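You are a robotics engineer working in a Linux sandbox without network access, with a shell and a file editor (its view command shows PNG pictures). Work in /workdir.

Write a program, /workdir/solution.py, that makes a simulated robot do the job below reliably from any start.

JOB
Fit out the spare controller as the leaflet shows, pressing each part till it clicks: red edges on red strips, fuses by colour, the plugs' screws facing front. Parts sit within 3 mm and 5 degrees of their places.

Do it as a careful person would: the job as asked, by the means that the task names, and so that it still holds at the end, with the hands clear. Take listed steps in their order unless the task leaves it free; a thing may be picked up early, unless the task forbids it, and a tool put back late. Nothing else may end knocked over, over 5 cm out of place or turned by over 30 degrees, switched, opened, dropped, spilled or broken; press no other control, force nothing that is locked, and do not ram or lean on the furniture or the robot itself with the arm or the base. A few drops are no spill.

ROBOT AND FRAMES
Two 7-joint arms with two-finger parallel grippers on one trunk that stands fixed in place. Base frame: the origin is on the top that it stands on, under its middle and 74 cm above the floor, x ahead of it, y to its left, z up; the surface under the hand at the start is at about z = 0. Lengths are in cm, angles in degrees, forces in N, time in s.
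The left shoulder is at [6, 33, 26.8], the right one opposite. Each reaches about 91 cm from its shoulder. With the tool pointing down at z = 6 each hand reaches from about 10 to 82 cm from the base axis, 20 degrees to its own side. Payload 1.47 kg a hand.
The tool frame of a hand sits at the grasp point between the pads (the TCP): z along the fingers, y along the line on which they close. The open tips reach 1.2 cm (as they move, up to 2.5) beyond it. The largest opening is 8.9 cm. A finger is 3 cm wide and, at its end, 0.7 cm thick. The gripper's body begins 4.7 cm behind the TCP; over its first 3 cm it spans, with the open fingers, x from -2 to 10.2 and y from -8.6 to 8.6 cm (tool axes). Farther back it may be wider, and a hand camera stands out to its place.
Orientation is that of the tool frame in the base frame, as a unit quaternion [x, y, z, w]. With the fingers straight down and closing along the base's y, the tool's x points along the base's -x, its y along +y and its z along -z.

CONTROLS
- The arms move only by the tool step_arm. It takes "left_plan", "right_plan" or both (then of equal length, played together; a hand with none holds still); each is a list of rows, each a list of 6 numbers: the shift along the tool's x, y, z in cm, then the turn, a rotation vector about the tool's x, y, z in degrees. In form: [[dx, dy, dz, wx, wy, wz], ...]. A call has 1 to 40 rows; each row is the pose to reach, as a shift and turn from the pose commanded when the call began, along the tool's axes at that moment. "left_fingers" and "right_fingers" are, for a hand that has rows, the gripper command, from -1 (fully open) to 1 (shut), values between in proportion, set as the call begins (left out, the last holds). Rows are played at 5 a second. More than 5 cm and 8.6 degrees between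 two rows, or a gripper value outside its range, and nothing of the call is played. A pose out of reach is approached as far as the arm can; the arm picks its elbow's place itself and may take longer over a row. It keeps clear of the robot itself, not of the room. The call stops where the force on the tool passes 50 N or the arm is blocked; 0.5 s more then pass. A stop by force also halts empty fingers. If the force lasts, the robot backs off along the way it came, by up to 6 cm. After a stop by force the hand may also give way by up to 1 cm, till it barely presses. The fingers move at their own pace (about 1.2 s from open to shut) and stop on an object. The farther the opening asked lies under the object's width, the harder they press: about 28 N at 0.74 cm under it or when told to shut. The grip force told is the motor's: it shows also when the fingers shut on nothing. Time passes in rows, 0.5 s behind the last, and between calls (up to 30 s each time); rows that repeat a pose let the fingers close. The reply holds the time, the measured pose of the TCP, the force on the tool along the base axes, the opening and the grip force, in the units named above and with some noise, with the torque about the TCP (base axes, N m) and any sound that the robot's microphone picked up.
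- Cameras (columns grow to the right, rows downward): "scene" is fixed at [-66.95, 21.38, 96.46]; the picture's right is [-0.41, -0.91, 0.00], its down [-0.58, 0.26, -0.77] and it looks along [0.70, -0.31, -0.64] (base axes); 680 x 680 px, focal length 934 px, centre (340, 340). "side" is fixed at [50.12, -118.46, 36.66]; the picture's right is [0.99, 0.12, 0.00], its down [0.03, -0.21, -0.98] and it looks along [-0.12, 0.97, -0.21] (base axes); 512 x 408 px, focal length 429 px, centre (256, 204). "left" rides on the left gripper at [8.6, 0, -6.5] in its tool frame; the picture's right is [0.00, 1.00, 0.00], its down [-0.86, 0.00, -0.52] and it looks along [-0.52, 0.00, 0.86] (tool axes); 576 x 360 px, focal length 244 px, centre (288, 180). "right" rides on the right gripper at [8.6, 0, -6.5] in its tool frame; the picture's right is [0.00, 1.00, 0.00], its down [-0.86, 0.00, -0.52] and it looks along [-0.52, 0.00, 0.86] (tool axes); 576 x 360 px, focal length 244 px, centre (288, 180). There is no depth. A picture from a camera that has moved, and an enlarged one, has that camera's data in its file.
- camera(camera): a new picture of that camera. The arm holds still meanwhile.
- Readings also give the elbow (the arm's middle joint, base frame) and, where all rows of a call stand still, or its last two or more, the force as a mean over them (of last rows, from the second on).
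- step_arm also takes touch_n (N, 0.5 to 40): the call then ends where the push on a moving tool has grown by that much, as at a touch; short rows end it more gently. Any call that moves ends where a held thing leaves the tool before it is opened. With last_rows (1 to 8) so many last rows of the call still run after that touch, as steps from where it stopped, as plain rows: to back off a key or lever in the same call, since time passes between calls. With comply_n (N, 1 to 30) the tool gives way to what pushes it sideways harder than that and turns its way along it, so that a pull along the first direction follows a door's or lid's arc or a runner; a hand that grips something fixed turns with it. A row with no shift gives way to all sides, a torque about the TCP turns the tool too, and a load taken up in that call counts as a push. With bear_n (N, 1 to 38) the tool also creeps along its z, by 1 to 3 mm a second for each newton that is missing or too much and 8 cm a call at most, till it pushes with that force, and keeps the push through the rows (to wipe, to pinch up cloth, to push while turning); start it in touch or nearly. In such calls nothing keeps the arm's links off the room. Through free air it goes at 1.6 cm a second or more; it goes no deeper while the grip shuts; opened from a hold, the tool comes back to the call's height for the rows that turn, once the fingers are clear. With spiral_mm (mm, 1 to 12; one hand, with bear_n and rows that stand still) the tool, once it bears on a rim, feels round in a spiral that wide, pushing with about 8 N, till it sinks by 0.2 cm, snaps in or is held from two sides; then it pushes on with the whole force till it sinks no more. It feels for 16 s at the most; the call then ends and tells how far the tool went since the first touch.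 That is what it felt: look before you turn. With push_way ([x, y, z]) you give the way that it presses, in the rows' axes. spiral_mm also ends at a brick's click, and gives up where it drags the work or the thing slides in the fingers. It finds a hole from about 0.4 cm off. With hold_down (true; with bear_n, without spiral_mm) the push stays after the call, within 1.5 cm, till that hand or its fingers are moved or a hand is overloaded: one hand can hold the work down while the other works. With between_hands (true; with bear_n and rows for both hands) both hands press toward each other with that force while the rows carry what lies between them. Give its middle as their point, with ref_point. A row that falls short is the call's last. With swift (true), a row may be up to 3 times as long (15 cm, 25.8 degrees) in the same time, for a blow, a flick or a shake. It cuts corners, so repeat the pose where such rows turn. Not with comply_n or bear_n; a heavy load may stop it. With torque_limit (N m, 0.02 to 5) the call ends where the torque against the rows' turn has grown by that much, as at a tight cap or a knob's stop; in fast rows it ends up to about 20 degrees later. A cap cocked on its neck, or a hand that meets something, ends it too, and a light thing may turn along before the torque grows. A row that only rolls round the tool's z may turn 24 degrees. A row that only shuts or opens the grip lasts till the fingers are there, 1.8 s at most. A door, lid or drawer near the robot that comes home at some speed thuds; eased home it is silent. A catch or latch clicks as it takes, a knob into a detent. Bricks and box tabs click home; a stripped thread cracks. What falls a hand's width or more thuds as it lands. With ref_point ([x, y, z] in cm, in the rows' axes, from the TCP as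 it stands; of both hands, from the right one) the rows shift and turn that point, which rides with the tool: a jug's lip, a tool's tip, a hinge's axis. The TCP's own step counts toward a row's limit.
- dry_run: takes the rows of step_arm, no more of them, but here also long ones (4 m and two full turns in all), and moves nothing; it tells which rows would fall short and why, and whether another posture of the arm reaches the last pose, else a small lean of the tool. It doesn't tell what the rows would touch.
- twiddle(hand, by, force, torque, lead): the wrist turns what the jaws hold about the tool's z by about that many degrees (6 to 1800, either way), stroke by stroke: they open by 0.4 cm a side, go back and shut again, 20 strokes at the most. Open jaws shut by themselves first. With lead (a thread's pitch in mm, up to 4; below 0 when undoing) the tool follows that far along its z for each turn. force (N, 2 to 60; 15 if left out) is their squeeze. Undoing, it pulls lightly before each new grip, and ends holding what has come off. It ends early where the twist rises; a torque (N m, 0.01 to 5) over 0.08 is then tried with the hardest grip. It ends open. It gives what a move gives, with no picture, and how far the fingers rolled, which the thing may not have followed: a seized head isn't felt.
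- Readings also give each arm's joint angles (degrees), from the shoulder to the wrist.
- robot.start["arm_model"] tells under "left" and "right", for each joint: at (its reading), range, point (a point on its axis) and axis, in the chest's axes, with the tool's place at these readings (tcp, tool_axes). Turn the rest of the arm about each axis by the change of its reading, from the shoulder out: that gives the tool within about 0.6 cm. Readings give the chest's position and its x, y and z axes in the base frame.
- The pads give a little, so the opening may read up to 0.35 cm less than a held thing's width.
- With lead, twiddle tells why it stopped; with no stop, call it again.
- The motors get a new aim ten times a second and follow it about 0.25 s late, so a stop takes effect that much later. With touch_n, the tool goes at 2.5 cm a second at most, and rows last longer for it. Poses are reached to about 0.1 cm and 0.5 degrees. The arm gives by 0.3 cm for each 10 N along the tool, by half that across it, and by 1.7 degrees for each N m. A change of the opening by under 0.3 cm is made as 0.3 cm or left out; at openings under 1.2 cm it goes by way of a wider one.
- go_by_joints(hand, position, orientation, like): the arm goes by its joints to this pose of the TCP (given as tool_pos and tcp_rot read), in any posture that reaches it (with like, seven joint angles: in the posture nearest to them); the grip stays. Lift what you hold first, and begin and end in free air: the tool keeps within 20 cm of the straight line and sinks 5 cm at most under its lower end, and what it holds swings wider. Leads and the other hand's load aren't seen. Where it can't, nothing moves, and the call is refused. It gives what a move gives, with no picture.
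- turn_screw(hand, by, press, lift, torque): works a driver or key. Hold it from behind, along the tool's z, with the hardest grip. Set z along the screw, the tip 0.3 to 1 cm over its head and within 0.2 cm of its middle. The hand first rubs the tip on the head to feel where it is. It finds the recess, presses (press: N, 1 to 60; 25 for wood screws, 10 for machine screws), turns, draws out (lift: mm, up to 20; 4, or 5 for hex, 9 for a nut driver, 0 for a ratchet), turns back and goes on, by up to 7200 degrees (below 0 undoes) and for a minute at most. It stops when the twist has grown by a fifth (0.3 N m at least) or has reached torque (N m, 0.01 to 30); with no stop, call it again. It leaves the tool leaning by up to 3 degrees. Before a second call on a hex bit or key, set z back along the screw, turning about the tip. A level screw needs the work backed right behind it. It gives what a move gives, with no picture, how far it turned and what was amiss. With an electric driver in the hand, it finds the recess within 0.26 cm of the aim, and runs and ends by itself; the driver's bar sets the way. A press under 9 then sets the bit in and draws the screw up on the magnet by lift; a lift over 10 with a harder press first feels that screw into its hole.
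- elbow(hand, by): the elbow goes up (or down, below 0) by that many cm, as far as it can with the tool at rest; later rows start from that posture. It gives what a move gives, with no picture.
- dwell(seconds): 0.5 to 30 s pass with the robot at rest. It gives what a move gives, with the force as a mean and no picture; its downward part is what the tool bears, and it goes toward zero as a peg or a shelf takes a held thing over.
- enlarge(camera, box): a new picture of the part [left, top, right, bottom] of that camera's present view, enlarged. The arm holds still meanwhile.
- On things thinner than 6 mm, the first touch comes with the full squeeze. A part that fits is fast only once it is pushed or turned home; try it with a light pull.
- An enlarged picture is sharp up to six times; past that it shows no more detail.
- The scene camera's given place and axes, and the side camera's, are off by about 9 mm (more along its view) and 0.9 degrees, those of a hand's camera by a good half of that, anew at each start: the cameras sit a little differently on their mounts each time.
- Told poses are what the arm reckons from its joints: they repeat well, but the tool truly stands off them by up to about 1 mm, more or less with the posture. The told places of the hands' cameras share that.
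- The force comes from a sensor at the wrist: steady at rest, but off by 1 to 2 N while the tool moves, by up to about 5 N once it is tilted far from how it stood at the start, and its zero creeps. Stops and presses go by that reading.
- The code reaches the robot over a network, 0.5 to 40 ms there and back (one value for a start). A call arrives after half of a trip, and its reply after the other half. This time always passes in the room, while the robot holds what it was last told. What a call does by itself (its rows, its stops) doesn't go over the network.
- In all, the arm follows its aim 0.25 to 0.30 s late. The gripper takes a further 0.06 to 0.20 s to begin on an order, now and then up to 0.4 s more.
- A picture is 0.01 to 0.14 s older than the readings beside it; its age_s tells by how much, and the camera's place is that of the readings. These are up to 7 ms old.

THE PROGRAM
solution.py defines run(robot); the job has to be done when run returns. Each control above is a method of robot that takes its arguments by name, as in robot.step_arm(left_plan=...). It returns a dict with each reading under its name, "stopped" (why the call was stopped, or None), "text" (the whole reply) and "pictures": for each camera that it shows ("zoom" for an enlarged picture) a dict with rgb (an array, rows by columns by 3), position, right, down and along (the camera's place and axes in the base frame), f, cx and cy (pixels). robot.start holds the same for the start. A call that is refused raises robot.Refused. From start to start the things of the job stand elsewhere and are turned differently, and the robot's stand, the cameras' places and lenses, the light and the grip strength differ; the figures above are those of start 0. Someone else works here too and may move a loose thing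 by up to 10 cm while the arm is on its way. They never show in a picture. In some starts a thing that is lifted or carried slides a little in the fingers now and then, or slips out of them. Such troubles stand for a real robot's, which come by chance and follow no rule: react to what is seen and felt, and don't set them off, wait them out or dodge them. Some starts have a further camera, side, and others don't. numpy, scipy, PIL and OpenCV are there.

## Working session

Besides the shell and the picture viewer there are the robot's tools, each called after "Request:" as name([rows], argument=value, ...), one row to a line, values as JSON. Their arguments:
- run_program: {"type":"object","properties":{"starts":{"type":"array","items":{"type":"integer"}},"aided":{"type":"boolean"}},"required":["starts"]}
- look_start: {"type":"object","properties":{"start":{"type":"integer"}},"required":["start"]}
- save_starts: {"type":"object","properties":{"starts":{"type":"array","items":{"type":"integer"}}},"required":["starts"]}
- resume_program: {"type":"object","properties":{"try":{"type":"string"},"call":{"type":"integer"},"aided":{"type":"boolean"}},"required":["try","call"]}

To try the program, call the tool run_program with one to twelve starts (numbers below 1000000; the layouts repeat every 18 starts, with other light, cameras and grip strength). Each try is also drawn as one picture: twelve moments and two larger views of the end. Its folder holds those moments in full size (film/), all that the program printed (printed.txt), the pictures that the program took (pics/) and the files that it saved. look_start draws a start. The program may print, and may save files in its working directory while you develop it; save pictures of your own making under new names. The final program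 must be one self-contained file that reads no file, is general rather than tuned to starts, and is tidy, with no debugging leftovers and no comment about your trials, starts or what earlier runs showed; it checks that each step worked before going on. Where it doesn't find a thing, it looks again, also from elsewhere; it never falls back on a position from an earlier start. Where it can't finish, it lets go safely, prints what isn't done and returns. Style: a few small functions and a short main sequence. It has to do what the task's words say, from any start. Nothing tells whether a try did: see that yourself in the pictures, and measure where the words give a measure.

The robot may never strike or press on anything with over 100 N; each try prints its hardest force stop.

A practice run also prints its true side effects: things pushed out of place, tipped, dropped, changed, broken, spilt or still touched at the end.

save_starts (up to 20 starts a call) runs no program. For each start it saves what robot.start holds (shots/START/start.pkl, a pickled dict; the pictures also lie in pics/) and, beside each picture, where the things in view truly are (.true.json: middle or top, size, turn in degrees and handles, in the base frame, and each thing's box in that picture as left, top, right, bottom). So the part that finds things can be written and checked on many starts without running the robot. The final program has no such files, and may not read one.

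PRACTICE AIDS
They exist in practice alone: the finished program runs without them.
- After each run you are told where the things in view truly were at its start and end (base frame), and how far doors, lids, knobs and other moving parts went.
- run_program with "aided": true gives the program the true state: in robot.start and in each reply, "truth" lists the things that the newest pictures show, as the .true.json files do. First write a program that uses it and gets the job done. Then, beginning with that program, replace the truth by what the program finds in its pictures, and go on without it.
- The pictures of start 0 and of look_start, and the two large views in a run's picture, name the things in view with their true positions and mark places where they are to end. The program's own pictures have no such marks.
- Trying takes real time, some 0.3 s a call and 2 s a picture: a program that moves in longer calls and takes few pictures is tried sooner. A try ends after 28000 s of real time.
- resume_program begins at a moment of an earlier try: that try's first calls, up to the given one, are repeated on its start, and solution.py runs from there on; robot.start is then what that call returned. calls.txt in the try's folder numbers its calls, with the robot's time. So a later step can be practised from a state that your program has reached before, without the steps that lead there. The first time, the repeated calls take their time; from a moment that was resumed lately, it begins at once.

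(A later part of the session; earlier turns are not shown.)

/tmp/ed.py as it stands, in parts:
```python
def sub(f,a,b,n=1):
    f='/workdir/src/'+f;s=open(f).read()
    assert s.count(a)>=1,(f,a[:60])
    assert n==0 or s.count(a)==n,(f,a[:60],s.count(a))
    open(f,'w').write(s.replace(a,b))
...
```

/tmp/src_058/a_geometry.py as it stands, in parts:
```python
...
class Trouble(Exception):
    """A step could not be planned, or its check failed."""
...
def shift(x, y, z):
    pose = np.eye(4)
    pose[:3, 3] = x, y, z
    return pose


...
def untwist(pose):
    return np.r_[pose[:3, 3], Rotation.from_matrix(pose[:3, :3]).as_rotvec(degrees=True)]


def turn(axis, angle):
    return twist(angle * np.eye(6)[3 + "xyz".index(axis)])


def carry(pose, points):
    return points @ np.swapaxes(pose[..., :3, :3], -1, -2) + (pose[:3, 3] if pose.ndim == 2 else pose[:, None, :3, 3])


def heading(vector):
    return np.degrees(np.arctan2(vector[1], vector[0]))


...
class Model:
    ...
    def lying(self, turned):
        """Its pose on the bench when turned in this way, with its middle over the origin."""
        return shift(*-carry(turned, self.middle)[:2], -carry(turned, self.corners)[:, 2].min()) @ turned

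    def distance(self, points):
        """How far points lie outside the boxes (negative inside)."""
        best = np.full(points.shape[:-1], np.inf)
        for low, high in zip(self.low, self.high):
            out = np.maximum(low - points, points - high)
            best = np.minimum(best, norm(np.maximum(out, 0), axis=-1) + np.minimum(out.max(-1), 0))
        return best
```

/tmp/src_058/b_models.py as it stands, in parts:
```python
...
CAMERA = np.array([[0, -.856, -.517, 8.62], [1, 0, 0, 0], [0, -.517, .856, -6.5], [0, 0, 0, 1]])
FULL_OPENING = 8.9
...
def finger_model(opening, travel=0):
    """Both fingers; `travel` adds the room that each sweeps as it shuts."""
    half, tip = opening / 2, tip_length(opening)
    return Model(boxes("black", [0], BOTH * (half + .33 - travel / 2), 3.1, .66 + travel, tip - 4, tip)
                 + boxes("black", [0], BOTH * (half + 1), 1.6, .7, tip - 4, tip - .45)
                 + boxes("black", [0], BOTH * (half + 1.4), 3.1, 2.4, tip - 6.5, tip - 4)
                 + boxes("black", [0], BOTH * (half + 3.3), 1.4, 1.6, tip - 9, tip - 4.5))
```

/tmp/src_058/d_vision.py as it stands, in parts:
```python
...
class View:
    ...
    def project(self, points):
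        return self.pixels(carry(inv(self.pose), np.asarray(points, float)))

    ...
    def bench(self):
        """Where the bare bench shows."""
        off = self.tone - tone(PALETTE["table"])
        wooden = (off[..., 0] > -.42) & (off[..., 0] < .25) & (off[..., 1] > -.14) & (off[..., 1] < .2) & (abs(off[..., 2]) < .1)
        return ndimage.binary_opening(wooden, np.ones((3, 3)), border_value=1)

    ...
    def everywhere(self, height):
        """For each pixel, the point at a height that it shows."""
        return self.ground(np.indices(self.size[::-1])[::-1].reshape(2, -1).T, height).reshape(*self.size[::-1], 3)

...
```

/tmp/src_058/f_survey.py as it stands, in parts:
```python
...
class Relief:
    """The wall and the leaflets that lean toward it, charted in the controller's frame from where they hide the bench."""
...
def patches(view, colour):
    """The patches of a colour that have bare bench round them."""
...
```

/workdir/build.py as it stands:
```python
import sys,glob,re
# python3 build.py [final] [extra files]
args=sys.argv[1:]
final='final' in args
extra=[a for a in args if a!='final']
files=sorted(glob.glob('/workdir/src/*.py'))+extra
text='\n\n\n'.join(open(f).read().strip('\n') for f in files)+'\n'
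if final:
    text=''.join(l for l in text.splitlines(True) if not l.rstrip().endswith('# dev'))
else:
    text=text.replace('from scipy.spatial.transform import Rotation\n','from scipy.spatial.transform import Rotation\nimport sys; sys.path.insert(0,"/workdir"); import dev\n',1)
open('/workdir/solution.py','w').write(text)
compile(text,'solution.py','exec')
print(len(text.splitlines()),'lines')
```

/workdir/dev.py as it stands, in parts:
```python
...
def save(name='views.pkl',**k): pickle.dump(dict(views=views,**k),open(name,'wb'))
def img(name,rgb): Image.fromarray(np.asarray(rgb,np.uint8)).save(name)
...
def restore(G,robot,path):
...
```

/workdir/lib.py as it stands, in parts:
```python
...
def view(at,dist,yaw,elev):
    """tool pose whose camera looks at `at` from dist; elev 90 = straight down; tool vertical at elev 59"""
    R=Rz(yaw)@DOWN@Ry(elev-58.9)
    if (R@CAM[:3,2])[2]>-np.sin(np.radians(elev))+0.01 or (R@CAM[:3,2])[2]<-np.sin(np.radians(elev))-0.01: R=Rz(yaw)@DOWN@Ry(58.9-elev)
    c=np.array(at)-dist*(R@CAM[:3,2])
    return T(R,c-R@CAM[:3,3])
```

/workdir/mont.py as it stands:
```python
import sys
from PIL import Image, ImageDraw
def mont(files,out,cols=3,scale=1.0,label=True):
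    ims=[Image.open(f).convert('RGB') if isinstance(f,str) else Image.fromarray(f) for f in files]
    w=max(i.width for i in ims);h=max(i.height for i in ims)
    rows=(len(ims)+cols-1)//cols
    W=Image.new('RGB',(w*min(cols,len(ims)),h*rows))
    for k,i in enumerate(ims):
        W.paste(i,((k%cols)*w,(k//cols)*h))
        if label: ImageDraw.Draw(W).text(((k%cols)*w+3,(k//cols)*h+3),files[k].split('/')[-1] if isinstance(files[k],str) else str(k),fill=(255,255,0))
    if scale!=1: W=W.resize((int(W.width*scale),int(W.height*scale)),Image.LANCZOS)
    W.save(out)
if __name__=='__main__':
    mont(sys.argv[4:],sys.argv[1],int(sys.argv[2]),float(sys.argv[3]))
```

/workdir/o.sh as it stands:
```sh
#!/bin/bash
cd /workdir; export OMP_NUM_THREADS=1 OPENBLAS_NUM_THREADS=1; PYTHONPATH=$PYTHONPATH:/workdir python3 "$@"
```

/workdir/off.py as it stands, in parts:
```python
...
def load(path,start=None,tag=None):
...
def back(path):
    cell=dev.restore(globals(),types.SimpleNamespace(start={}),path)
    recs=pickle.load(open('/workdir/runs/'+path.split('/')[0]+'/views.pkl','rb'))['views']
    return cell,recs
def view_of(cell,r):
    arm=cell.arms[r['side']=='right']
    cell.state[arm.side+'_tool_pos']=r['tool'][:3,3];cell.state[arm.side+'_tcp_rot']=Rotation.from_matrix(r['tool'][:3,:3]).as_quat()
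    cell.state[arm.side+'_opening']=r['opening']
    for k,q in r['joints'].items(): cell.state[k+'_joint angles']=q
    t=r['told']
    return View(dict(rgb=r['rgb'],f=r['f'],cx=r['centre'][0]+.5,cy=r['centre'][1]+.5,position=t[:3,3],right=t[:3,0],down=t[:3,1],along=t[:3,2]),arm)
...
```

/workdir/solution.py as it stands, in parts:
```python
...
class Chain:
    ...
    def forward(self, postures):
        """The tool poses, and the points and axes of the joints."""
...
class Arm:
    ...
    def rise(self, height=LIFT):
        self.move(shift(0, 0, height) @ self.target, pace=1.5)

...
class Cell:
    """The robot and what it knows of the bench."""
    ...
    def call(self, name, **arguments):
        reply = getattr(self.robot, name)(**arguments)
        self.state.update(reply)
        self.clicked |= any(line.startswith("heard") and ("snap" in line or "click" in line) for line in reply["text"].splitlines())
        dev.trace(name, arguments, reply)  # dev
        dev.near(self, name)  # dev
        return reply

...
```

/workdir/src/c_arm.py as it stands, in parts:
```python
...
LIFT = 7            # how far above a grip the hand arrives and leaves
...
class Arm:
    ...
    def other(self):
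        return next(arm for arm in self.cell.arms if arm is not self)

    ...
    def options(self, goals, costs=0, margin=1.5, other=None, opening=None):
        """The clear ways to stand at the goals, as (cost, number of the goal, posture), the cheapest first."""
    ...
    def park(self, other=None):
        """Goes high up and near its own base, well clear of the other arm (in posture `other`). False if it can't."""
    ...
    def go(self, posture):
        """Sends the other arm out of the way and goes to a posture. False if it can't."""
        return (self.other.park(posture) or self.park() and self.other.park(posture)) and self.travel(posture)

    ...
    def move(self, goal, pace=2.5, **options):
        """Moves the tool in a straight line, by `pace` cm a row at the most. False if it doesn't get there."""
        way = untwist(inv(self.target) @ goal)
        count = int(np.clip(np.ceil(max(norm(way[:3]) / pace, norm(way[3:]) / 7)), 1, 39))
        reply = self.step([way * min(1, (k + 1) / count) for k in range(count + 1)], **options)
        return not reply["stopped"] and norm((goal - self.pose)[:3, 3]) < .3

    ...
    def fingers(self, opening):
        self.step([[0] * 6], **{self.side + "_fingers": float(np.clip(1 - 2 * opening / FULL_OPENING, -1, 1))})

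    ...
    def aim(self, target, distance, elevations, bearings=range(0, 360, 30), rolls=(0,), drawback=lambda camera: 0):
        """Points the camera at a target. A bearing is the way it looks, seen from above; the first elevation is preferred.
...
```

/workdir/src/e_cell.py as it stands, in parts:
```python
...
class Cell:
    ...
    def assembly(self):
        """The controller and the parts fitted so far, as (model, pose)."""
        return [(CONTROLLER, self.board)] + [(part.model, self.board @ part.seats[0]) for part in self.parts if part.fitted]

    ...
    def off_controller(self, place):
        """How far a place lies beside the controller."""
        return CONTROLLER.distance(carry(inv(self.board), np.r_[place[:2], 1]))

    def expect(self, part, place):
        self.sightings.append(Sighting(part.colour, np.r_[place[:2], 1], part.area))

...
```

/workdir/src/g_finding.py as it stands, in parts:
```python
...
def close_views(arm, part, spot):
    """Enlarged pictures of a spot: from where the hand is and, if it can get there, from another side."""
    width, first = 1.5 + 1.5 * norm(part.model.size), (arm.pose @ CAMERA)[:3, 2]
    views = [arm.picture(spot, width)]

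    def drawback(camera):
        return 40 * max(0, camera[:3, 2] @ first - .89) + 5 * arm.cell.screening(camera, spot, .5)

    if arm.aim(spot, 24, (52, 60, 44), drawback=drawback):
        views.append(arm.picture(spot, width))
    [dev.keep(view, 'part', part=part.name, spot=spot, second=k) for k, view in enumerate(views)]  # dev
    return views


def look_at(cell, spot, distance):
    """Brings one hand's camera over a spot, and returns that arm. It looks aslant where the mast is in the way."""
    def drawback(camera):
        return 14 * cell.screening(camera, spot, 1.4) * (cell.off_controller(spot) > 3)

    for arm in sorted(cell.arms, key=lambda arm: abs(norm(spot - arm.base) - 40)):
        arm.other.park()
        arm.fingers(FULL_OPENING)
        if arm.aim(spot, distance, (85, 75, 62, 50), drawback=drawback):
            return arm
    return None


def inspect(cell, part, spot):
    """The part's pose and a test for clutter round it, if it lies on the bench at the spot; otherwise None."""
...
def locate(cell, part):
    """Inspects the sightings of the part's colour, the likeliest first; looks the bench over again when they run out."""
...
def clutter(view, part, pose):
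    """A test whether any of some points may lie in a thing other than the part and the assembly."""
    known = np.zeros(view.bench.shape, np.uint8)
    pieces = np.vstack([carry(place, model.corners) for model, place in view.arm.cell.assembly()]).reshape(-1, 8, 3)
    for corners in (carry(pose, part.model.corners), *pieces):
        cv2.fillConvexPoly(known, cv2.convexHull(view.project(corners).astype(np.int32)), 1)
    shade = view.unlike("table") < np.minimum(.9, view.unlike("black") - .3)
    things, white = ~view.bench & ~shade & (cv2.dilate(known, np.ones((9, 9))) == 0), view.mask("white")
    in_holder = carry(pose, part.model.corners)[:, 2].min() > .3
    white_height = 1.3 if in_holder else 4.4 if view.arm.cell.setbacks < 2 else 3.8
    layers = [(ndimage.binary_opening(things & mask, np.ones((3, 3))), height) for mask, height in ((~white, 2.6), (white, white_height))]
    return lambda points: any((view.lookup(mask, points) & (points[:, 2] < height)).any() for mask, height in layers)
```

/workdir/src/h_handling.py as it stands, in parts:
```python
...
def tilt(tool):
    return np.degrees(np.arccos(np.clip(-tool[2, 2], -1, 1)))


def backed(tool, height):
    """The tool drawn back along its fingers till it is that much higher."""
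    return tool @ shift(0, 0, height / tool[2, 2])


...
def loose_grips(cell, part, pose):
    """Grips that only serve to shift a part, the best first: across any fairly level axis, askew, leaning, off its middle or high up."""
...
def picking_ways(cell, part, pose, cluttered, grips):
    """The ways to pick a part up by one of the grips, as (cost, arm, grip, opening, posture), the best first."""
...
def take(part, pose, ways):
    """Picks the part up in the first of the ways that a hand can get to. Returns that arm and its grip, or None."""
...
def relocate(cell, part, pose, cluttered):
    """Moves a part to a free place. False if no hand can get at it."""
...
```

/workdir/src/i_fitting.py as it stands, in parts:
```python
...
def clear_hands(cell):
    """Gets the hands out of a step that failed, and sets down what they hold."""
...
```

```bash
cd /workdir && cp solution.py /tmp/sol_059.py && cp -r src /tmp/src_059 && cat > exp/e60.py <<'EOF'
def run(robot):
    cell = Cell(robot)
    arm = cell.arms[1]
    arm.rise(8)
    for joint, deltas in ((0, (2, -4, 6, -9, 12, -20, 30, -45, 28)), (3, (3, -6, 12, -24, 15)), (6, (-5, 10, -20, 40, -80, 55))):
        for d in deltas:
            q = arm.joints + d * np.eye(7)[joint]
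            t0, p0 = cell.state['time'], arm.pose
            tool = arm.chain.forward(q)[0][0]
            try:
                cell.call("go_by_joints", hand=arm.side, position=tool[:3, 3].tolist(), like=q.tolist(), orientation=Rotation.from_matrix(tool[:3, :3]).as_quat().tolist())
            except robot.Refused as e:
                print('refused', e)
            print(joint, d, 'dt %.2f' % (cell.state['time'] - t0), 'dist %.1f' % norm((arm.pose - p0)[:3, 3]), (arm.joints - q).round(1))
    print(cell.state['text'])
EOF
python3 build.py exp/e60.py
```

```text
1761 lines
```

Request:
run_program(starts=[0], aided=true)

```text
start 0: the program ran to its end; ended at 28 s after 21 calls; force stops 0; side effects: none; picture: runs/060_start0/film.png
truly, at the start (base frame, cm): stepper driver middle [27.2, -33.1, 0.7], turned 84.0 degrees; stepper driver middle [43.8, -23.6, 0.7], turned 151.0 degrees; stepper driver middle [22.8, -1.5, 0.7], turned 107.0 degrees; stepper driver middle [20.5, -27.1, 0.7], turned -97.0 degrees; stepper driver middle [20.3, 20.1, 0.7], turned 130.0 degrees; processor board middle [37.1, -7.0, 0.7], turned 48.0 degrees; relay middle [10.3, 2.7, 0.9], turned 160.0 degrees; red fuse middle [53.1, -37.1, 1.4], turned -74.0 degrees; yellow fuse middle [52.0, -33.2, 1.4], turned -74.0 degrees; small terminal plug middle [44.6, -29.8, 0.7], turned 1.0 degrees; medium terminal plug middle [43.1, -13.9, 1.1], turned -44.0 degrees; large terminal plug middle [47.9, -26.6, 1.1], turned -54.0 degrees; fan bridge middle [72.6, -30.2, 2.2], turned -107.0 degrees; fan middle [41.0, -37.4, 0.8], turned -138.0 degrees; controller leaflet middle [56.4, -1.9, 13.3], turned -54.0 degrees; fuse holder middle [52.5, -35.1, 0.6], turned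 -74.0 degrees
truly, at the end (base frame, cm): stepper driver middle [27.2, -33.1, 0.7], turned 84.0 degrees; stepper driver middle [43.8, -23.6, 0.7], turned 151.0 degrees; stepper driver middle [22.8, -1.5, 0.7], turned 107.0 degrees; stepper driver middle [20.5, -27.1, 0.7], turned -97.0 degrees; stepper driver middle [20.3, 20.1, 0.7], turned 130.0 degrees; processor board middle [37.1, -7.0, 0.7], turned 48.0 degrees; relay middle [10.3, 2.7, 0.9], turned 160.0 degrees; red fuse middle [53.1, -37.1, 1.4], turned -74.0 degrees; yellow fuse middle [52.0, -33.2, 1.4], turned -74.0 degrees; small terminal plug middle [44.6, -29.8, 0.7], turned 1.0 degrees; medium terminal plug middle [43.1, -13.9, 1.1], turned -44.0 degrees; large terminal plug middle [47.9, -26.6, 1.1], turned -54.0 degrees; fan bridge middle [72.6, -30.2, 2.2], turned -107.0 degrees; fan middle [41.0, -37.4, 0.8], turned -138.0 degrees; controller leaflet middle [56.4, -1.9, 13.3], turned -54.0 degrees; fuse holder middle [52.5, -35.1, 0.6], turned -74.0 degrees
0 2 dt 0.90 dist 1.6 [-0.9 -0.2  0.8  0.   0.1  0.   0. ]
0 -4 dt 0.70 dist 3.0 [ 2.7  0.5 -2.2  0.  -0.6 -0.1  0.5]
0 6 dt 0.90 dist 4.5 [-2.8 -0.5  2.2 -0.1  0.7  0.2 -0.5]
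0 -9 dt 0.90 dist 6.8 [ 6.1  1.  -4.9  0.1 -1.4 -0.2  1. ]
0 12 dt 1.10 dist 9.0 [ 2.5  0.4 -1.9  0.  -0.6 -0.1  0.6]
0 -20 dt 2.00 dist 14.7 [ 3.2  0.5 -2.5 -0.2 -0.7  0.2  0.6]
0 30 dt 1.30 dist 22.2 [ 0.5  0.1 -0.1 -0.1 -0.2  0.   0.4]
0 -45 dt 1.60 dist 32.7 [ 4.3  0.4 -3.7  0.  -0.6  0.   0.7]
0 28 dt 2.20 dist 20.6 [ 1.7  0.3 -1.6 -0.1 -0.2  0.1  0.2]
3 3 dt 1.60 dist 2.3 [ 0.3  0.  -0.2  0.  -0.1  0.1 -0.1]
3 -6 dt 0.90 dist 4.5 [ 0.5  0.3 -0.3 -0.2 -0.1  0.2  0.1]
3 12 dt 1.00 dist 9.0 [ 1.   0.2 -0.8 -0.1 -0.2  0.1  0.1]
3 -24 dt 1.30 dist 17.8 [ 2.   0.5 -1.4 -0.5 -0.7  0.4  0.5]
3 15 dt 1.10 dist 11.1 [ 1.1  0.  -1.2  0.2  0.1 -0.1  0.1]
6 -5 dt 0.90 dist 0.0 [ 0.4  0.  -0.3  0.  -0.1 -0.1  0.2]
6 10 dt 0.90 dist 0.0 [-0.4  0.   0.3  0.   0.2  0.1 -0.2]
6 -20 dt 1.20 dist 0.0 [ 1.8  0.  -1.7  0.1  0.1 -0.1 -0.1]
6 40 dt 1.40 dist 0.1 [-36.5  -6.4  28.9   0.1   8.1   0.8  -7. ]
6 -80 dt 2.30 dist 0.0 [ 4.7  1.5 -3.1  0.  -1.7 -0.3  1.3]
6 55 dt 1.90 dist 0.0 [ 0.8  0.4 -0.5 -0.1 -0.4  0.1  0.5]
time: 28.1
left_tool_pos: [49.48, -2.45, 26.47]
left_tcp_rot: [-0.001, 1.0, 0.0, -0.001]
left_wrist_force: [-0.2, 0.0, 0.1]
left_wrist_torque: [0.01, -0.03, 0.0]
left_opening: 8.88
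left_finger_force: 0.0
left_joint angles: [26.7, 17.3, 14.9, 89.4, -4.5, 74.0, -137.7]
left_elbow: [17.51, 25.69, 53.29]
right_tool_pos: [46.04, -47.56, 43.15]
right_tcp_rot: [-0.002, 1.0, 0.004, -0.003]
right_wrist_force: [-0.1, 0.1, 0.1]
right_wrist_torque: [-0.01, -0.02, 0.0]
right_opening: 8.88
right_finger_force: 0.0
right_joint angles: [-82.0, -11.5, 53.2, 89.9, 9.5, 97.6, 151.6]
right_elbow: [9.78, -29.7, 56.08]
chest position: [-0.01, 0.0, 26.8]
chest axes: [[1.0, 0.0, 0.0], [0.0, 1.0, 0.0], [0.0, 0.0, 1.0]]
```

```bash
cd /workdir && cat > t8.py <<'EOF'
from off import *
import off,time
cell,recs=back('059_start67/ck04')
S=[r for r in recs if r['tag']=='survey'][30:90]
P=np.array([73.6,9.6,.7]);fs=[]
rel=cell.tall[1][0]
print('relief dist',rel.distance(carry(inv(cell.board),P)), cell.off_controller(P))
for k,r in enumerate(S):
    v=view_of(cell,r);p=v.project(P)
    if (p>0).all() and (p<v.size).all():
        ps=[s for s in patches(v,'blue') if norm(s.place-P)<3]
        print(k,r['side'],r['told'][:3,3].round(),ps)
        im=v.rgb.copy();cv2.circle(im,tuple(int(x) for x in p),20,(255,0,255));dev.img('v/r%02d.png'%k,im);fs.append('v/r%02d.png'%k)
H=(rel.field<0).sum(2)
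im=np.uint8(np.minimum(H*8,255));im=cv2.resize(im,None,fx=4,fy=4,interpolation=0);im=np.dstack([im]*3)
c=(carry(inv(cell.board),P)-Relief.CORNER)*4;cv2.circle(im,(int(c[1]),int(c[0])),5,(255,0,0));dev.img('v/rel.png',im.transpose(1,0,2)[::-1])
open('/tmp/fs','w').write(' '.join(fs[-5:]+['v/rel.png']))
EOF
./o.sh t8.py; python3 mont.py v/m.png 3 0.9 $(cat /tmp/fs)
```

```text
relief dist 1.4573396993075534 40.740330475311154
5 left [26. 14. 49.] [Sighting(colour='blue', place=array([73.012, 10.147,  1.   ]), area=np.float64(1.0188597371616146))]
8 left [26. 14. 49.] [Sighting(colour='blue', place=array([73.029, 10.113,  1.   ]), area=np.float64(1.7141360783650534))]
10 right [ 48. -25.  50.] []
11 right [ 48. -25.  50.] []
15 left [30. -6. 49.] []
16 left [30. -6. 49.] []
25 left [24. 30. 49.] [Sighting(colour='blue', place=array([73.127, 10.031,  1.   ]), area=np.float64(1.624144146062401))]
29 left [24. 30. 49.] [Sighting(colour='blue', place=array([73.109, 10.095,  1.   ]), area=np.float64(2.017173369403981))]
35 left [50. 15. 49.] [Sighting(colour='blue', place=array([73.448, 10.224,  1.   ]), area=np.float64(0.8081036107822431))]
38 left [50. 15. 49.] [Sighting(colour='blue', place=array([73.409, 10.222,  1.   ]), area=np.float64(1.3080694447505077))]
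```

View /workdir/v/m.png

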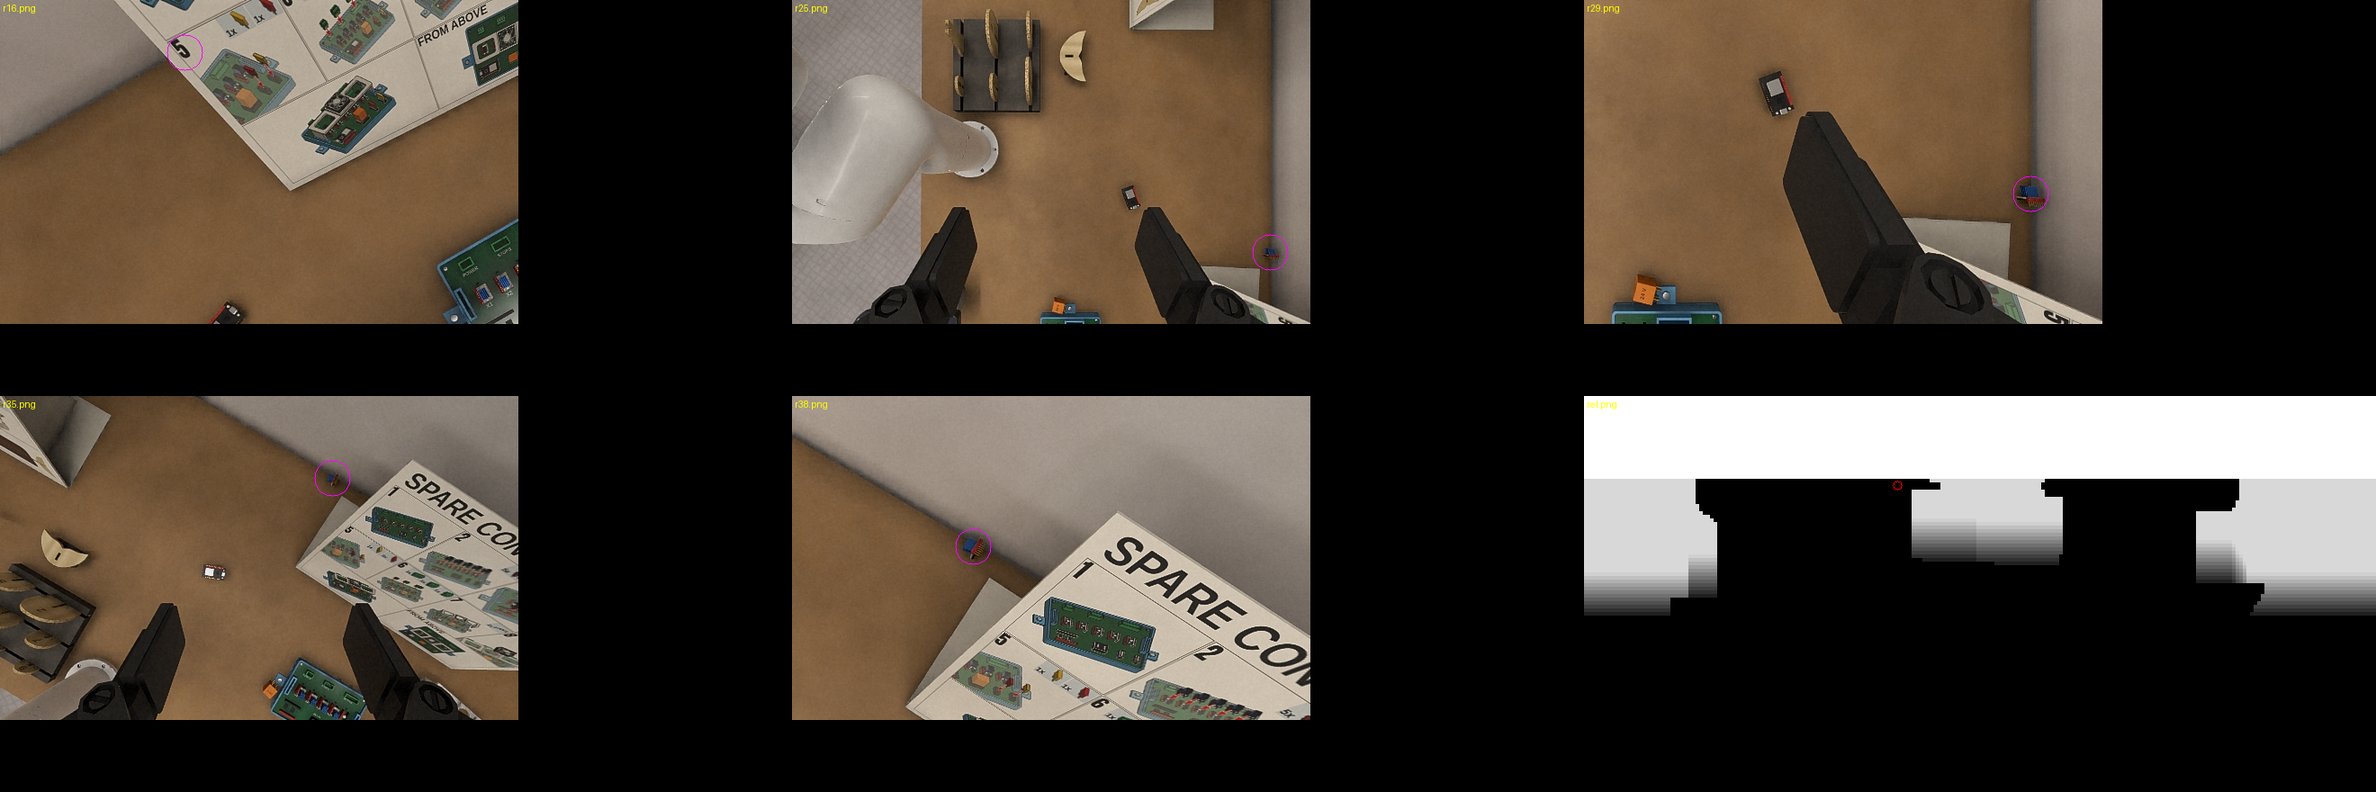

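```bash
cd /workdir && sed -n '/===== stepper driver 5/,$p' runs/059_start67/dbg.txt | grep -v guess | cut -c1-150 | head -20; cat > t8.py <<'EOF'
from off import *
import off,time
cell,recs=back('059_start67/ck04')
view_of(cell,recs[-1])
P=np.array([73.1,10.1,1])
for arm in cell.arms:
    for d,els in ((24,(85,75,62,50)),(24,(40,30)),(32,(85,75,62,50,40))):
        got=[]
        arm.travel=lambda q: got.append(q) and False
        arm.aim(P,d,els)
        print(arm.side,d,els,len(got),[(arm.chain.forward(q)[0][0]@CAMERA)[:3,3].round() for q in got[:3]])
print([s for s in cell.sightings if s.colour=='blue'])
EOF
./o.sh t8.py
```

```text
===== stepper driver 5 t=593.2 cpu 159
TROUBLE stepper driver 5 the stepper driver 5 is nowhere to be found t=660
strays [] []
TROUBLE stepper driver 5 the stepper driver 5 is nowhere to be found t=730
strays [] [0.5]
TROUBLE stepper driver 5 the stepper driver 5 is nowhere to be found t=802
strays [] []
TROUBLE stepper driver 5 the stepper driver 5 is nowhere to be found t=880
strays [] []
TROUBLE stepper driver 5 the stepper driver 5 is nowhere to be found t=960
strays [] []
TROUBLE stepper driver 5 the stepper driver 5 is nowhere to be found t=1039
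strays [] []
TROUBLE stepper driver 5 the stepper driver 5 is nowhere to be found t=1121
strays [] []
inspect right [ 30.4 -22.5   1. ] stepper driver 5 quality 0.14 t=1177 False
TROUBLE stepper driver 5 the stepper driver 5 is nowhere to be found t=1236
strays [] []
   NEAR right go_by_joints #1229 10 2.4 [-21.3 -41.4  57.3 100.4  19.1 130.2 149.6]
TROUBLE stepper driver 5 the stepper driver 5 is nowhere to be found t=1316
left 24 (85, 75, 62, 50) 0 []
left 24 (40, 30) 8 [array([56., 20., 12.]), array([56., 20., 12.]), array([56., 20., 12.])]
left 32 (85, 75, 62, 50, 40) 8 [array([56., 20., 25.]), array([56., 20., 25.]), array([56., 20., 25.])]
right 24 (85, 75, 62, 50) 0 []
right 24 (40, 30) 0 []
right 32 (85, 75, 62, 50, 40) 0 []
[]
```

```bash
cd /workdir && cat > /tmp/e5.py <<'EOF'
import sys;sys.path.insert(0,'/workdir')
from ed import *
sub('g_finding.py','arm.aim(spot, distance, (85, 75, 62, 50), drawback=drawback)','arm.aim(spot, distance, (85, 75, 62, 50, 40, 30), drawback=drawback)')
sub('g_finding.py','arm.aim(spot, 24, (52, 60, 44), drawback=drawback)','arm.aim(spot, 24, (52, 60, 44, 32), drawback=drawback)')
EOF
python3 /tmp/e5.py
cat > t9.py <<'EOF'
from off import *
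import off,time
dev.P=lambda *a:None
cell,recs=back(sys.argv[1]+'/ck00')
view_of(cell,recs[40])
rng=np.random.default_rng(int(sys.argv[2]))
rel=cell.tall[1][0]
cell.setbacks=2
pts=[eval(a) for a in sys.argv[3:]]
for P in pts:
    P=np.array([*P,1.])
    part=cell.parts[0]
    look=[]
    for arm in cell.arms:
        got=[]
        arm.travel=lambda q: got.append(q) and False
        arm.aim(P,24,(85,75,62,50,40,30));look.append(len(got))
    out=[]
    for k in range(3):
        pose=shift(*P[:2],0)@turn('z',rng.uniform(0,360))@part.rests[rng.integers(4)]
        t=time.time();g=loose_grips(cell,part,pose)
        for first in range(0,len(g),200):
            w=picking_ways(cell,part,pose,lambda p:False,g[first:first+200])
            if w: break
        out.append('%d/%d %s %.0fs'%(first,len(g),'tilt %.0f'%tilt(pose@w[0][2].tool) if w else 'NONE',time.time()-t))
    print(P[:2],'rel %.1f'%rel.distance(carry(inv(cell.board),P)),look,out,flush=True)
EOF
./o.sh t9.py 059_start67 0 73.6,9.6 73.6,25 73.6,-45 51.5,-14 52.5,0 > /tmp/a.txt & ./o.sh t9.py 059_start67 1 6,-1.9 5.9,0 14,-30 13.5,-33 6,-25 60,7 0,15 > /tmp/b.txt; wait; cat /tmp/a.txt /tmp/b.txt
```

```text
[73.6  9.6] rel 1.5 [0, 0] ['5000/5070 NONE 25s', '4000/4600 tilt 26 20s', '4400/4588 NONE 22s']
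[73.6 25. ] rel 1.5 [8, 5] ['1200/5066 tilt 26 8s', '1000/5066 tilt 26 8s', '1600/5070 tilt 42 10s']
[ 73.6 -45. ] rel 1.2 [0, 8] ['200/4600 tilt 26 3s', '1400/5066 tilt 26 8s', '800/5068 tilt 26 7s']
[ 51.5 -14. ] rel 0.5 [8, 8] ['1400/4588 tilt 13 19s', '3000/4584 tilt 13 39s', '3000/5070 tilt 21 42s']
[52.5  0. ] rel -0.5 [8, 8] ['4400/4600 NONE 61s', '4400/4598 NONE 56s', '4400/4586 NONE 60s']
[ 6.  -1.9] rel 46.0 [7, 8] ['1800/5066 tilt 26 16s', '400/5066 tilt 26 7s', '0/4586 tilt 26 3s']
[5.9 0. ] rel 46.1 [8, 8] ['800/4600 tilt 26 10s', '2000/4596 tilt 26 17s', '400/4596 tilt 26 7s']
[ 14. -30.] rel 36.9 [0, 8] ['200/5066 tilt 39 4s', '200/5066 tilt 39 4s', '400/4600 tilt 39 5s']
[ 13.5 -33. ] rel 37.4 [0, 8] ['0/5066 tilt 39 3s', '400/5068 tilt 26 6s', '0/4584 tilt 26 2s']
[  6. -25.] rel 44.9 [0, 8] ['200/5066 tilt 39 4s', '0/4598 tilt 26 3s', '0/4600 tilt 26 2s']
[60.  7.] rel 0.6 [8, 8] ['2800/4596 tilt 26 19s', '3200/4588 tilt 26 23s', '800/5066 tilt 26 9s']
[ 0. 15.] rel 53.4 [8, 8] ['0/5066 tilt 13 3s', '0/4588 tilt 13 3s', '0/4600 tilt 13 3s']
```

```bash
cd /workdir && cat > /tmp/e6.py <<'EOF'
import sys;sys.path.insert(0,'/workdir')
from ed import *
sub('g_finding.py','''    for arm in sorted(cell.arms, key=lambda arm: abs(norm(spot - arm.base) - 40)):
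        arm.other.park()
        arm.fingers(FULL_OPENING)
        if arm.aim(spot, distance, (85, 75, 62, 50, 40, 30), drawback=drawback):
''','''    for further, arm in itertools.product((0, 10), sorted(cell.arms, key=lambda arm: abs(norm(spot - arm.base) - 40))):
        arm.other.park()
        arm.fingers(FULL_OPENING)
        if arm.aim(spot, distance + further, (85, 75, 62, 50, 40), drawback=drawback):
''')
sub('g_finding.py','''It looks aslant where the mast is in the way."""''','''It looks aslant, or from further off, where things are in the way."""''')
sub('g_finding.py','''    if arm.aim(spot, 24, (52, 60, 44, 32), drawback=drawback):
''','''    if any(arm.aim(spot, distance, (52, 60, 44, 32), drawback=drawback) for distance in (24, 34)):
''')
EOF
python3 /tmp/e6.py; grep -n "def look_at" -A16 src/g_finding.py; cat exp/e53.py | head -30
```

```text
62:def look_at(cell, spot, distance):
63-    """Brings one hand's camera over a spot, and returns that arm. It looks aslant, or from further off, where things are in the way."""
64-    def drawback(camera):
65-        return 14 * cell.screening(camera, spot, 1.4) * (cell.off_controller(spot) > 3)
66-
67-    for further, arm in itertools.product((0, 10), sorted(cell.arms, key=lambda arm: abs(norm(spot - arm.base) - 40))):
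68-        arm.other.park()
69-        arm.fingers(FULL_OPENING)
70-        if arm.aim(spot, distance + further, (85, 75, 62, 50, 40), drawback=drawback):
71-            return arm
72-    return None
73-
74-
75-def inspect(cell, part, spot):
76-    """The part's pose and a test for clutter round it, if it lies on the bench at the spot; otherwise None."""
77-    cell.forget(spot)
78-    arm = look_at(cell, spot, 24)
def run(robot):
    cell = dev.restore(globals(), robot, '053_start50/ck08hover')
    for a in cell.arms: a.part=None; a.target=a.pose
    part=cell.parts[7];cell.reference=None
    cell.expect(part,np.array([40,0,0]))
    for cell.setbacks in range(2,8):
        try:
            clear_hands(cell)
            arm=pick(cell,part);dev.P('RES picked',cell.setbacks);break
        except Trouble as t: dev.P('TROUBLE',t)
    dev.save()
```

```bash
cd /workdir && cat > exp/e61.py <<'EOF'
def run(robot):
    cell = dev.restore(globals(), robot, '059_start67/ck00')
    for a in cell.arms: a.part=None; a.target=a.pose
    part=cell.parts[0];cell.reference=None
    for cell.setbacks in range(1,4):
        cell.sightings=[s for s in cell.sightings if s.colour!='blue']
        cell.expect(part,np.array([73.1,10.1,0]))
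        try:
            clear_hands(cell)
            pose, cluttered = locate(cell, part)
            dev.P('RES located',untwist(pose), carry(pose,part.model.middle))
            if relocate(cell, part, pose, cluttered):
                dev.P('RES moved',cell.setbacks);break
        except Trouble as t: dev.P('TROUBLE',t)
    dev.save()
EOF
python3 build.py exp/e61.py
```

```text
1761 lines
```

Request:
resume_program(try="059_start67", call=131)

```text
start 67: the program ran to its end; ended at 250 s after 46 calls; force stops 0; side effects: none; picture: runs/061_start67/film.png
truly, at the start (base frame, cm): stepper driver middle [46.6, -3.0, 0.7], turned -169.0 degrees; stepper driver middle [13.4, -14.2, 0.7], turned 20.0 degrees; stepper driver middle [32.3, 5.8, 0.7], turned 102.0 degrees; stepper driver middle [36.6, 15.9, 0.7], turned -102.0 degrees; stepper driver middle [38.8, 0.6, 0.7], turned -127.0 degrees; processor board middle [42.0, 22.2, 0.7], turned 110.0 degrees; relay middle [26.2, -1.9, 0.9], turned -104.0 degrees; red fuse middle [24.3, -54.9, 0.2], turned -56.0 degrees; yellow fuse middle [32.6, -42.8, 1.4], turned -86.0 degrees; small terminal plug middle [23.1, -32.3, 1.1], turned -116.0 degrees; medium terminal plug middle [20.3, -27.1, 1.1], turned -102.0 degrees; large terminal plug middle [43.0, -23.9, 1.1], turned -72.0 degrees; fan bridge middle [42.4, -38.5, 2.2], turned -101.0 degrees; fan middle [38.2, -56.8, 0.8], turned 176.0 degrees; controller leaflet middle [60.9, -14.5, 13.3], turned -93.0 degrees; fuse holder middle [32.7, -44.8, 0.6], turned -86.0 degrees
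truly, at the end (base frame, cm): stepper driver middle [24.1, 6.0, 0.7], turned -170.0 degrees; stepper driver middle [13.4, -14.2, 0.7], turned 20.0 degrees; stepper driver middle [32.3, 5.8, 0.7], turned 102.0 degrees; stepper driver middle [36.6, 15.9, 0.7], turned -102.0 degrees; stepper driver middle [49.3, -3.8, 0.7], turned 149.0 degrees; processor board middle [42.0, 22.2, 0.7], turned 110.0 degrees; relay middle [26.2, -1.9, 0.9], turned -104.0 degrees; red fuse middle [24.3, -54.9, 0.2], turned -56.0 degrees; yellow fuse middle [32.6, -42.8, 1.4], turned -86.0 degrees; small terminal plug middle [23.1, -32.3, 1.1], turned -116.0 degrees; medium terminal plug middle [20.3, -27.1, 1.1], turned -102.0 degrees; large terminal plug middle [43.0, -23.9, 1.1], turned -72.0 degrees; fan bridge middle [42.4, -38.5, 2.2], turned -101.0 degrees; fan middle [38.2, -56.8, 0.8], turned 176.0 degrees; whale rib middle [19.5, 46.7, 5.1], turned 0.0 degrees; controller leaflet middle [60.9, -14.5, 13.3], turned -93.0 degrees
```

```bash
cd /workdir && cat > /tmp/e7.py <<'EOF'
import sys;sys.path.insert(0,'/workdir')
from ed import *
sub('g_finding.py','''    """A test whether any of some points may lie in a thing other than the part and the assembly."""
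    known = np.zeros(view.bench.shape, np.uint8)
    pieces = np.vstack([carry(place, model.corners) for model, place in view.arm.cell.assembly()]).reshape(-1, 8, 3)
''','''    """A test whether any of some points may lie in a thing other than the part, the assembly and the tall things."""
    cell, ground = view.arm.cell, view.everywhere(0)
    known = np.uint8(np.any([model.distance(carry(inv(place), ground)) < 1.2 for model, place in cell.tall], 0))
    pieces = np.vstack([carry(place, model.corners) for model, place in cell.assembly()]).reshape(-1, 8, 3)
''')
sub('g_finding.py','4.4 if view.arm.cell.setbacks < 2','4.4 if cell.setbacks < 2')
EOF
python3 /tmp/e7.py
python3 -c "
import pickle;print(pickle.load(open('/workdir/runs/059_start67/ck00.pkl','rb'))['ncalls'])"
cat > exp/e62.py <<'EOF'
def plant(cell, part, P, bearing, side):
    pose, cluttered = locate(cell, part)
    grips = [g for g in loose_grips(cell, part, pose) if 35 < tilt(pose @ g.tool) < 45 and abs((pose @ g.tool)[2, 1]) < .1]
    def out(g):
        t = pose @ g.tool; d = t[:3, 2] * [1, 1, 0]; d /= norm(d)
        f = carry(t, finger_model(g.width).corners); f = f[f[:, 2] < 6]
        return (carry(pose, part.model.corners) @ d).max() - (f @ d).max()
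    grips = [g for g in grips if out(g) > -.2] or grips
    arm = cell.arms[side]
    def goal_of(held):
        tool = part.model.lying(pose) @ inv(held)
        return shift(*P, 0) @ turn('z', bearing - heading(tool[:3, 2])) @ tool
    ways = []
    for first in range(0, len(grips), 100):
        ways = [w for w in picking_ways(cell, part, pose, cluttered, grips[first:first + 100]) if w[1] is arm and arm.options([backed(goal_of(inv(w[2].tool)), LIFT)], other=False, margin=.5, opening=2)]
        if ways: break
    if not take(part, pose, ways)[0]: raise Trouble('plant: no pick')
    goal = goal_of(arm.held)
    if not any(arm.go(q) for _, _, q in arm.options([backed(goal, LIFT)], other=False, margin=.3)): raise Trouble('plant: no way')
    arm.move(shift(0, 0, .2) @ goal)
    d = turn('z', bearing)[:3, 0]
    arm.move(shift(*d * 5) @ arm.target, pace=.3, touch_n=3)
    arm.move(shift(*-d * .1) @ shift(0, 0, -.12) @ arm.target)
    place = carry(arm.pose @ arm.held, part.model.middle)
    arm.part = None
    arm.fingers(arm.opening + 1.5)
    arm.move(backed(arm.target, LIFT), pace=1.5)
    dev.P('RES planted', part.name, place)
    return place

def trial(cell, k, P, bearing, side):
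    part = cell.parts[k]
    dev.P('===== RES trial', part.name, P)
    cell.setbacks = 0
    try:
        clear_hands(cell)
        place = plant(cell, part, P, bearing, side)
    except Trouble as t:
        dev.P('TROUBLE plant', t); return
    keep = [s for s in cell.sightings]
    for cell.setbacks in range(1, 4):
        try:
            clear_hands(cell)
            cell.sightings = [s for s in keep if s.colour != part.colour]
            found = inspect(cell, part, np.r_[place[:2], 1])
            if not found: raise Trouble('not seen')
            dev.P('RES located', carry(found[0], part.model.middle))
            if relocate(cell, part, *found):
                dev.P('RES moved', cell.setbacks); break
            dev.P('TROUBLE no way')
        except Trouble as t: dev.P('TROUBLE', t)
    cell.sightings = keep

def run(robot):
    cell = dev.restore(globals(), robot, '059_start67/ck00')
    for a in cell.arms: a.part=None; a.target=a.pose
    trial(cell, 0, (70.5, 18), 0, 0)
    trial(cell, 6, (48, -10), 0, 0)
    trial(cell, 9, (15.5, -30), 197, 1)
    trial(cell, 7, (70.5, -45), 0, 1)
    dev.save()
EOF
python3 build.py exp/e62.py
```

```text
93
1808 lines
```

Request:
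resume_program(try="059_start67", call=93)

```text
start 67: the program ran to its end; ended at 614 s after 247 calls; force stops 0; side effects: none; picture: runs/062_start67/film.png
truly, at the start (base frame, cm): stepper driver middle [46.6, -3.0, 0.7], turned -169.0 degrees; stepper driver middle [13.4, -14.2, 0.7], turned 20.0 degrees; stepper driver middle [32.3, 5.8, 0.7], turned 102.0 degrees; stepper driver middle [36.6, 15.9, 0.7], turned -102.0 degrees; stepper driver middle [38.8, 0.6, 0.7], turned -127.0 degrees; processor board middle [42.0, 22.2, 0.7], turned 110.0 degrees; relay middle [26.2, -1.9, 0.9], turned -104.0 degrees; red fuse middle [24.3, -54.9, 0.2], turned -56.0 degrees; yellow fuse middle [32.6, -42.8, 1.4], turned -86.0 degrees; small terminal plug middle [23.1, -32.3, 1.1], turned -116.0 degrees; medium terminal plug middle [20.3, -27.1, 1.1], turned -102.0 degrees; large terminal plug middle [43.0, -23.9, 1.1], turned -72.0 degrees; fan bridge middle [42.4, -38.5, 2.2], turned -101.0 degrees; fan middle [38.2, -56.8, 0.8], turned 176.0 degrees; controller leaflet middle [60.9, -14.5, 13.3], turned -93.0 degrees; fuse holder middle [32.7, -44.8, 0.6], turned -86.0 degrees
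truly, at the end (base frame, cm): stepper driver middle [46.6, -3.0, 0.7], turned -169.0 degrees; stepper driver middle [13.4, -14.2, 0.7], turned 20.0 degrees; stepper driver middle [32.3, 5.8, 0.7], turned 102.0 degrees; stepper driver middle [36.6, 15.9, 0.7], turned -102.0 degrees; stepper driver middle [62.4, 0.6, 1.4], turned -120.0 degrees; processor board middle [42.0, 22.2, 0.7], turned 110.0 degrees; relay middle [24.1, 6.0, 0.9], turned 118.0 degrees; red fuse middle [41.9, 6.1, 0.2], turned -60.0 degrees; yellow fuse middle [32.6, -42.8, 1.4], turned -86.0 degrees; small terminal plug middle [28.8, -35.0, 0.7], turned -115.0 degrees; medium terminal plug middle [20.3, -27.1, 1.1], turned -102.0 degrees; large terminal plug middle [43.0, -23.9, 1.1], turned -72.0 degrees; fan bridge middle [42.4, -38.5, 2.2], turned -101.0 degrees; fan middle [38.2, -56.8, 0.8], turned 176.0 degrees; controller leaflet middle [61.5, -14.5, 13.3], turned -93.0 degrees; whale rib middle [19.5, 46.7, 5.1], turned 0.0 degrees
```

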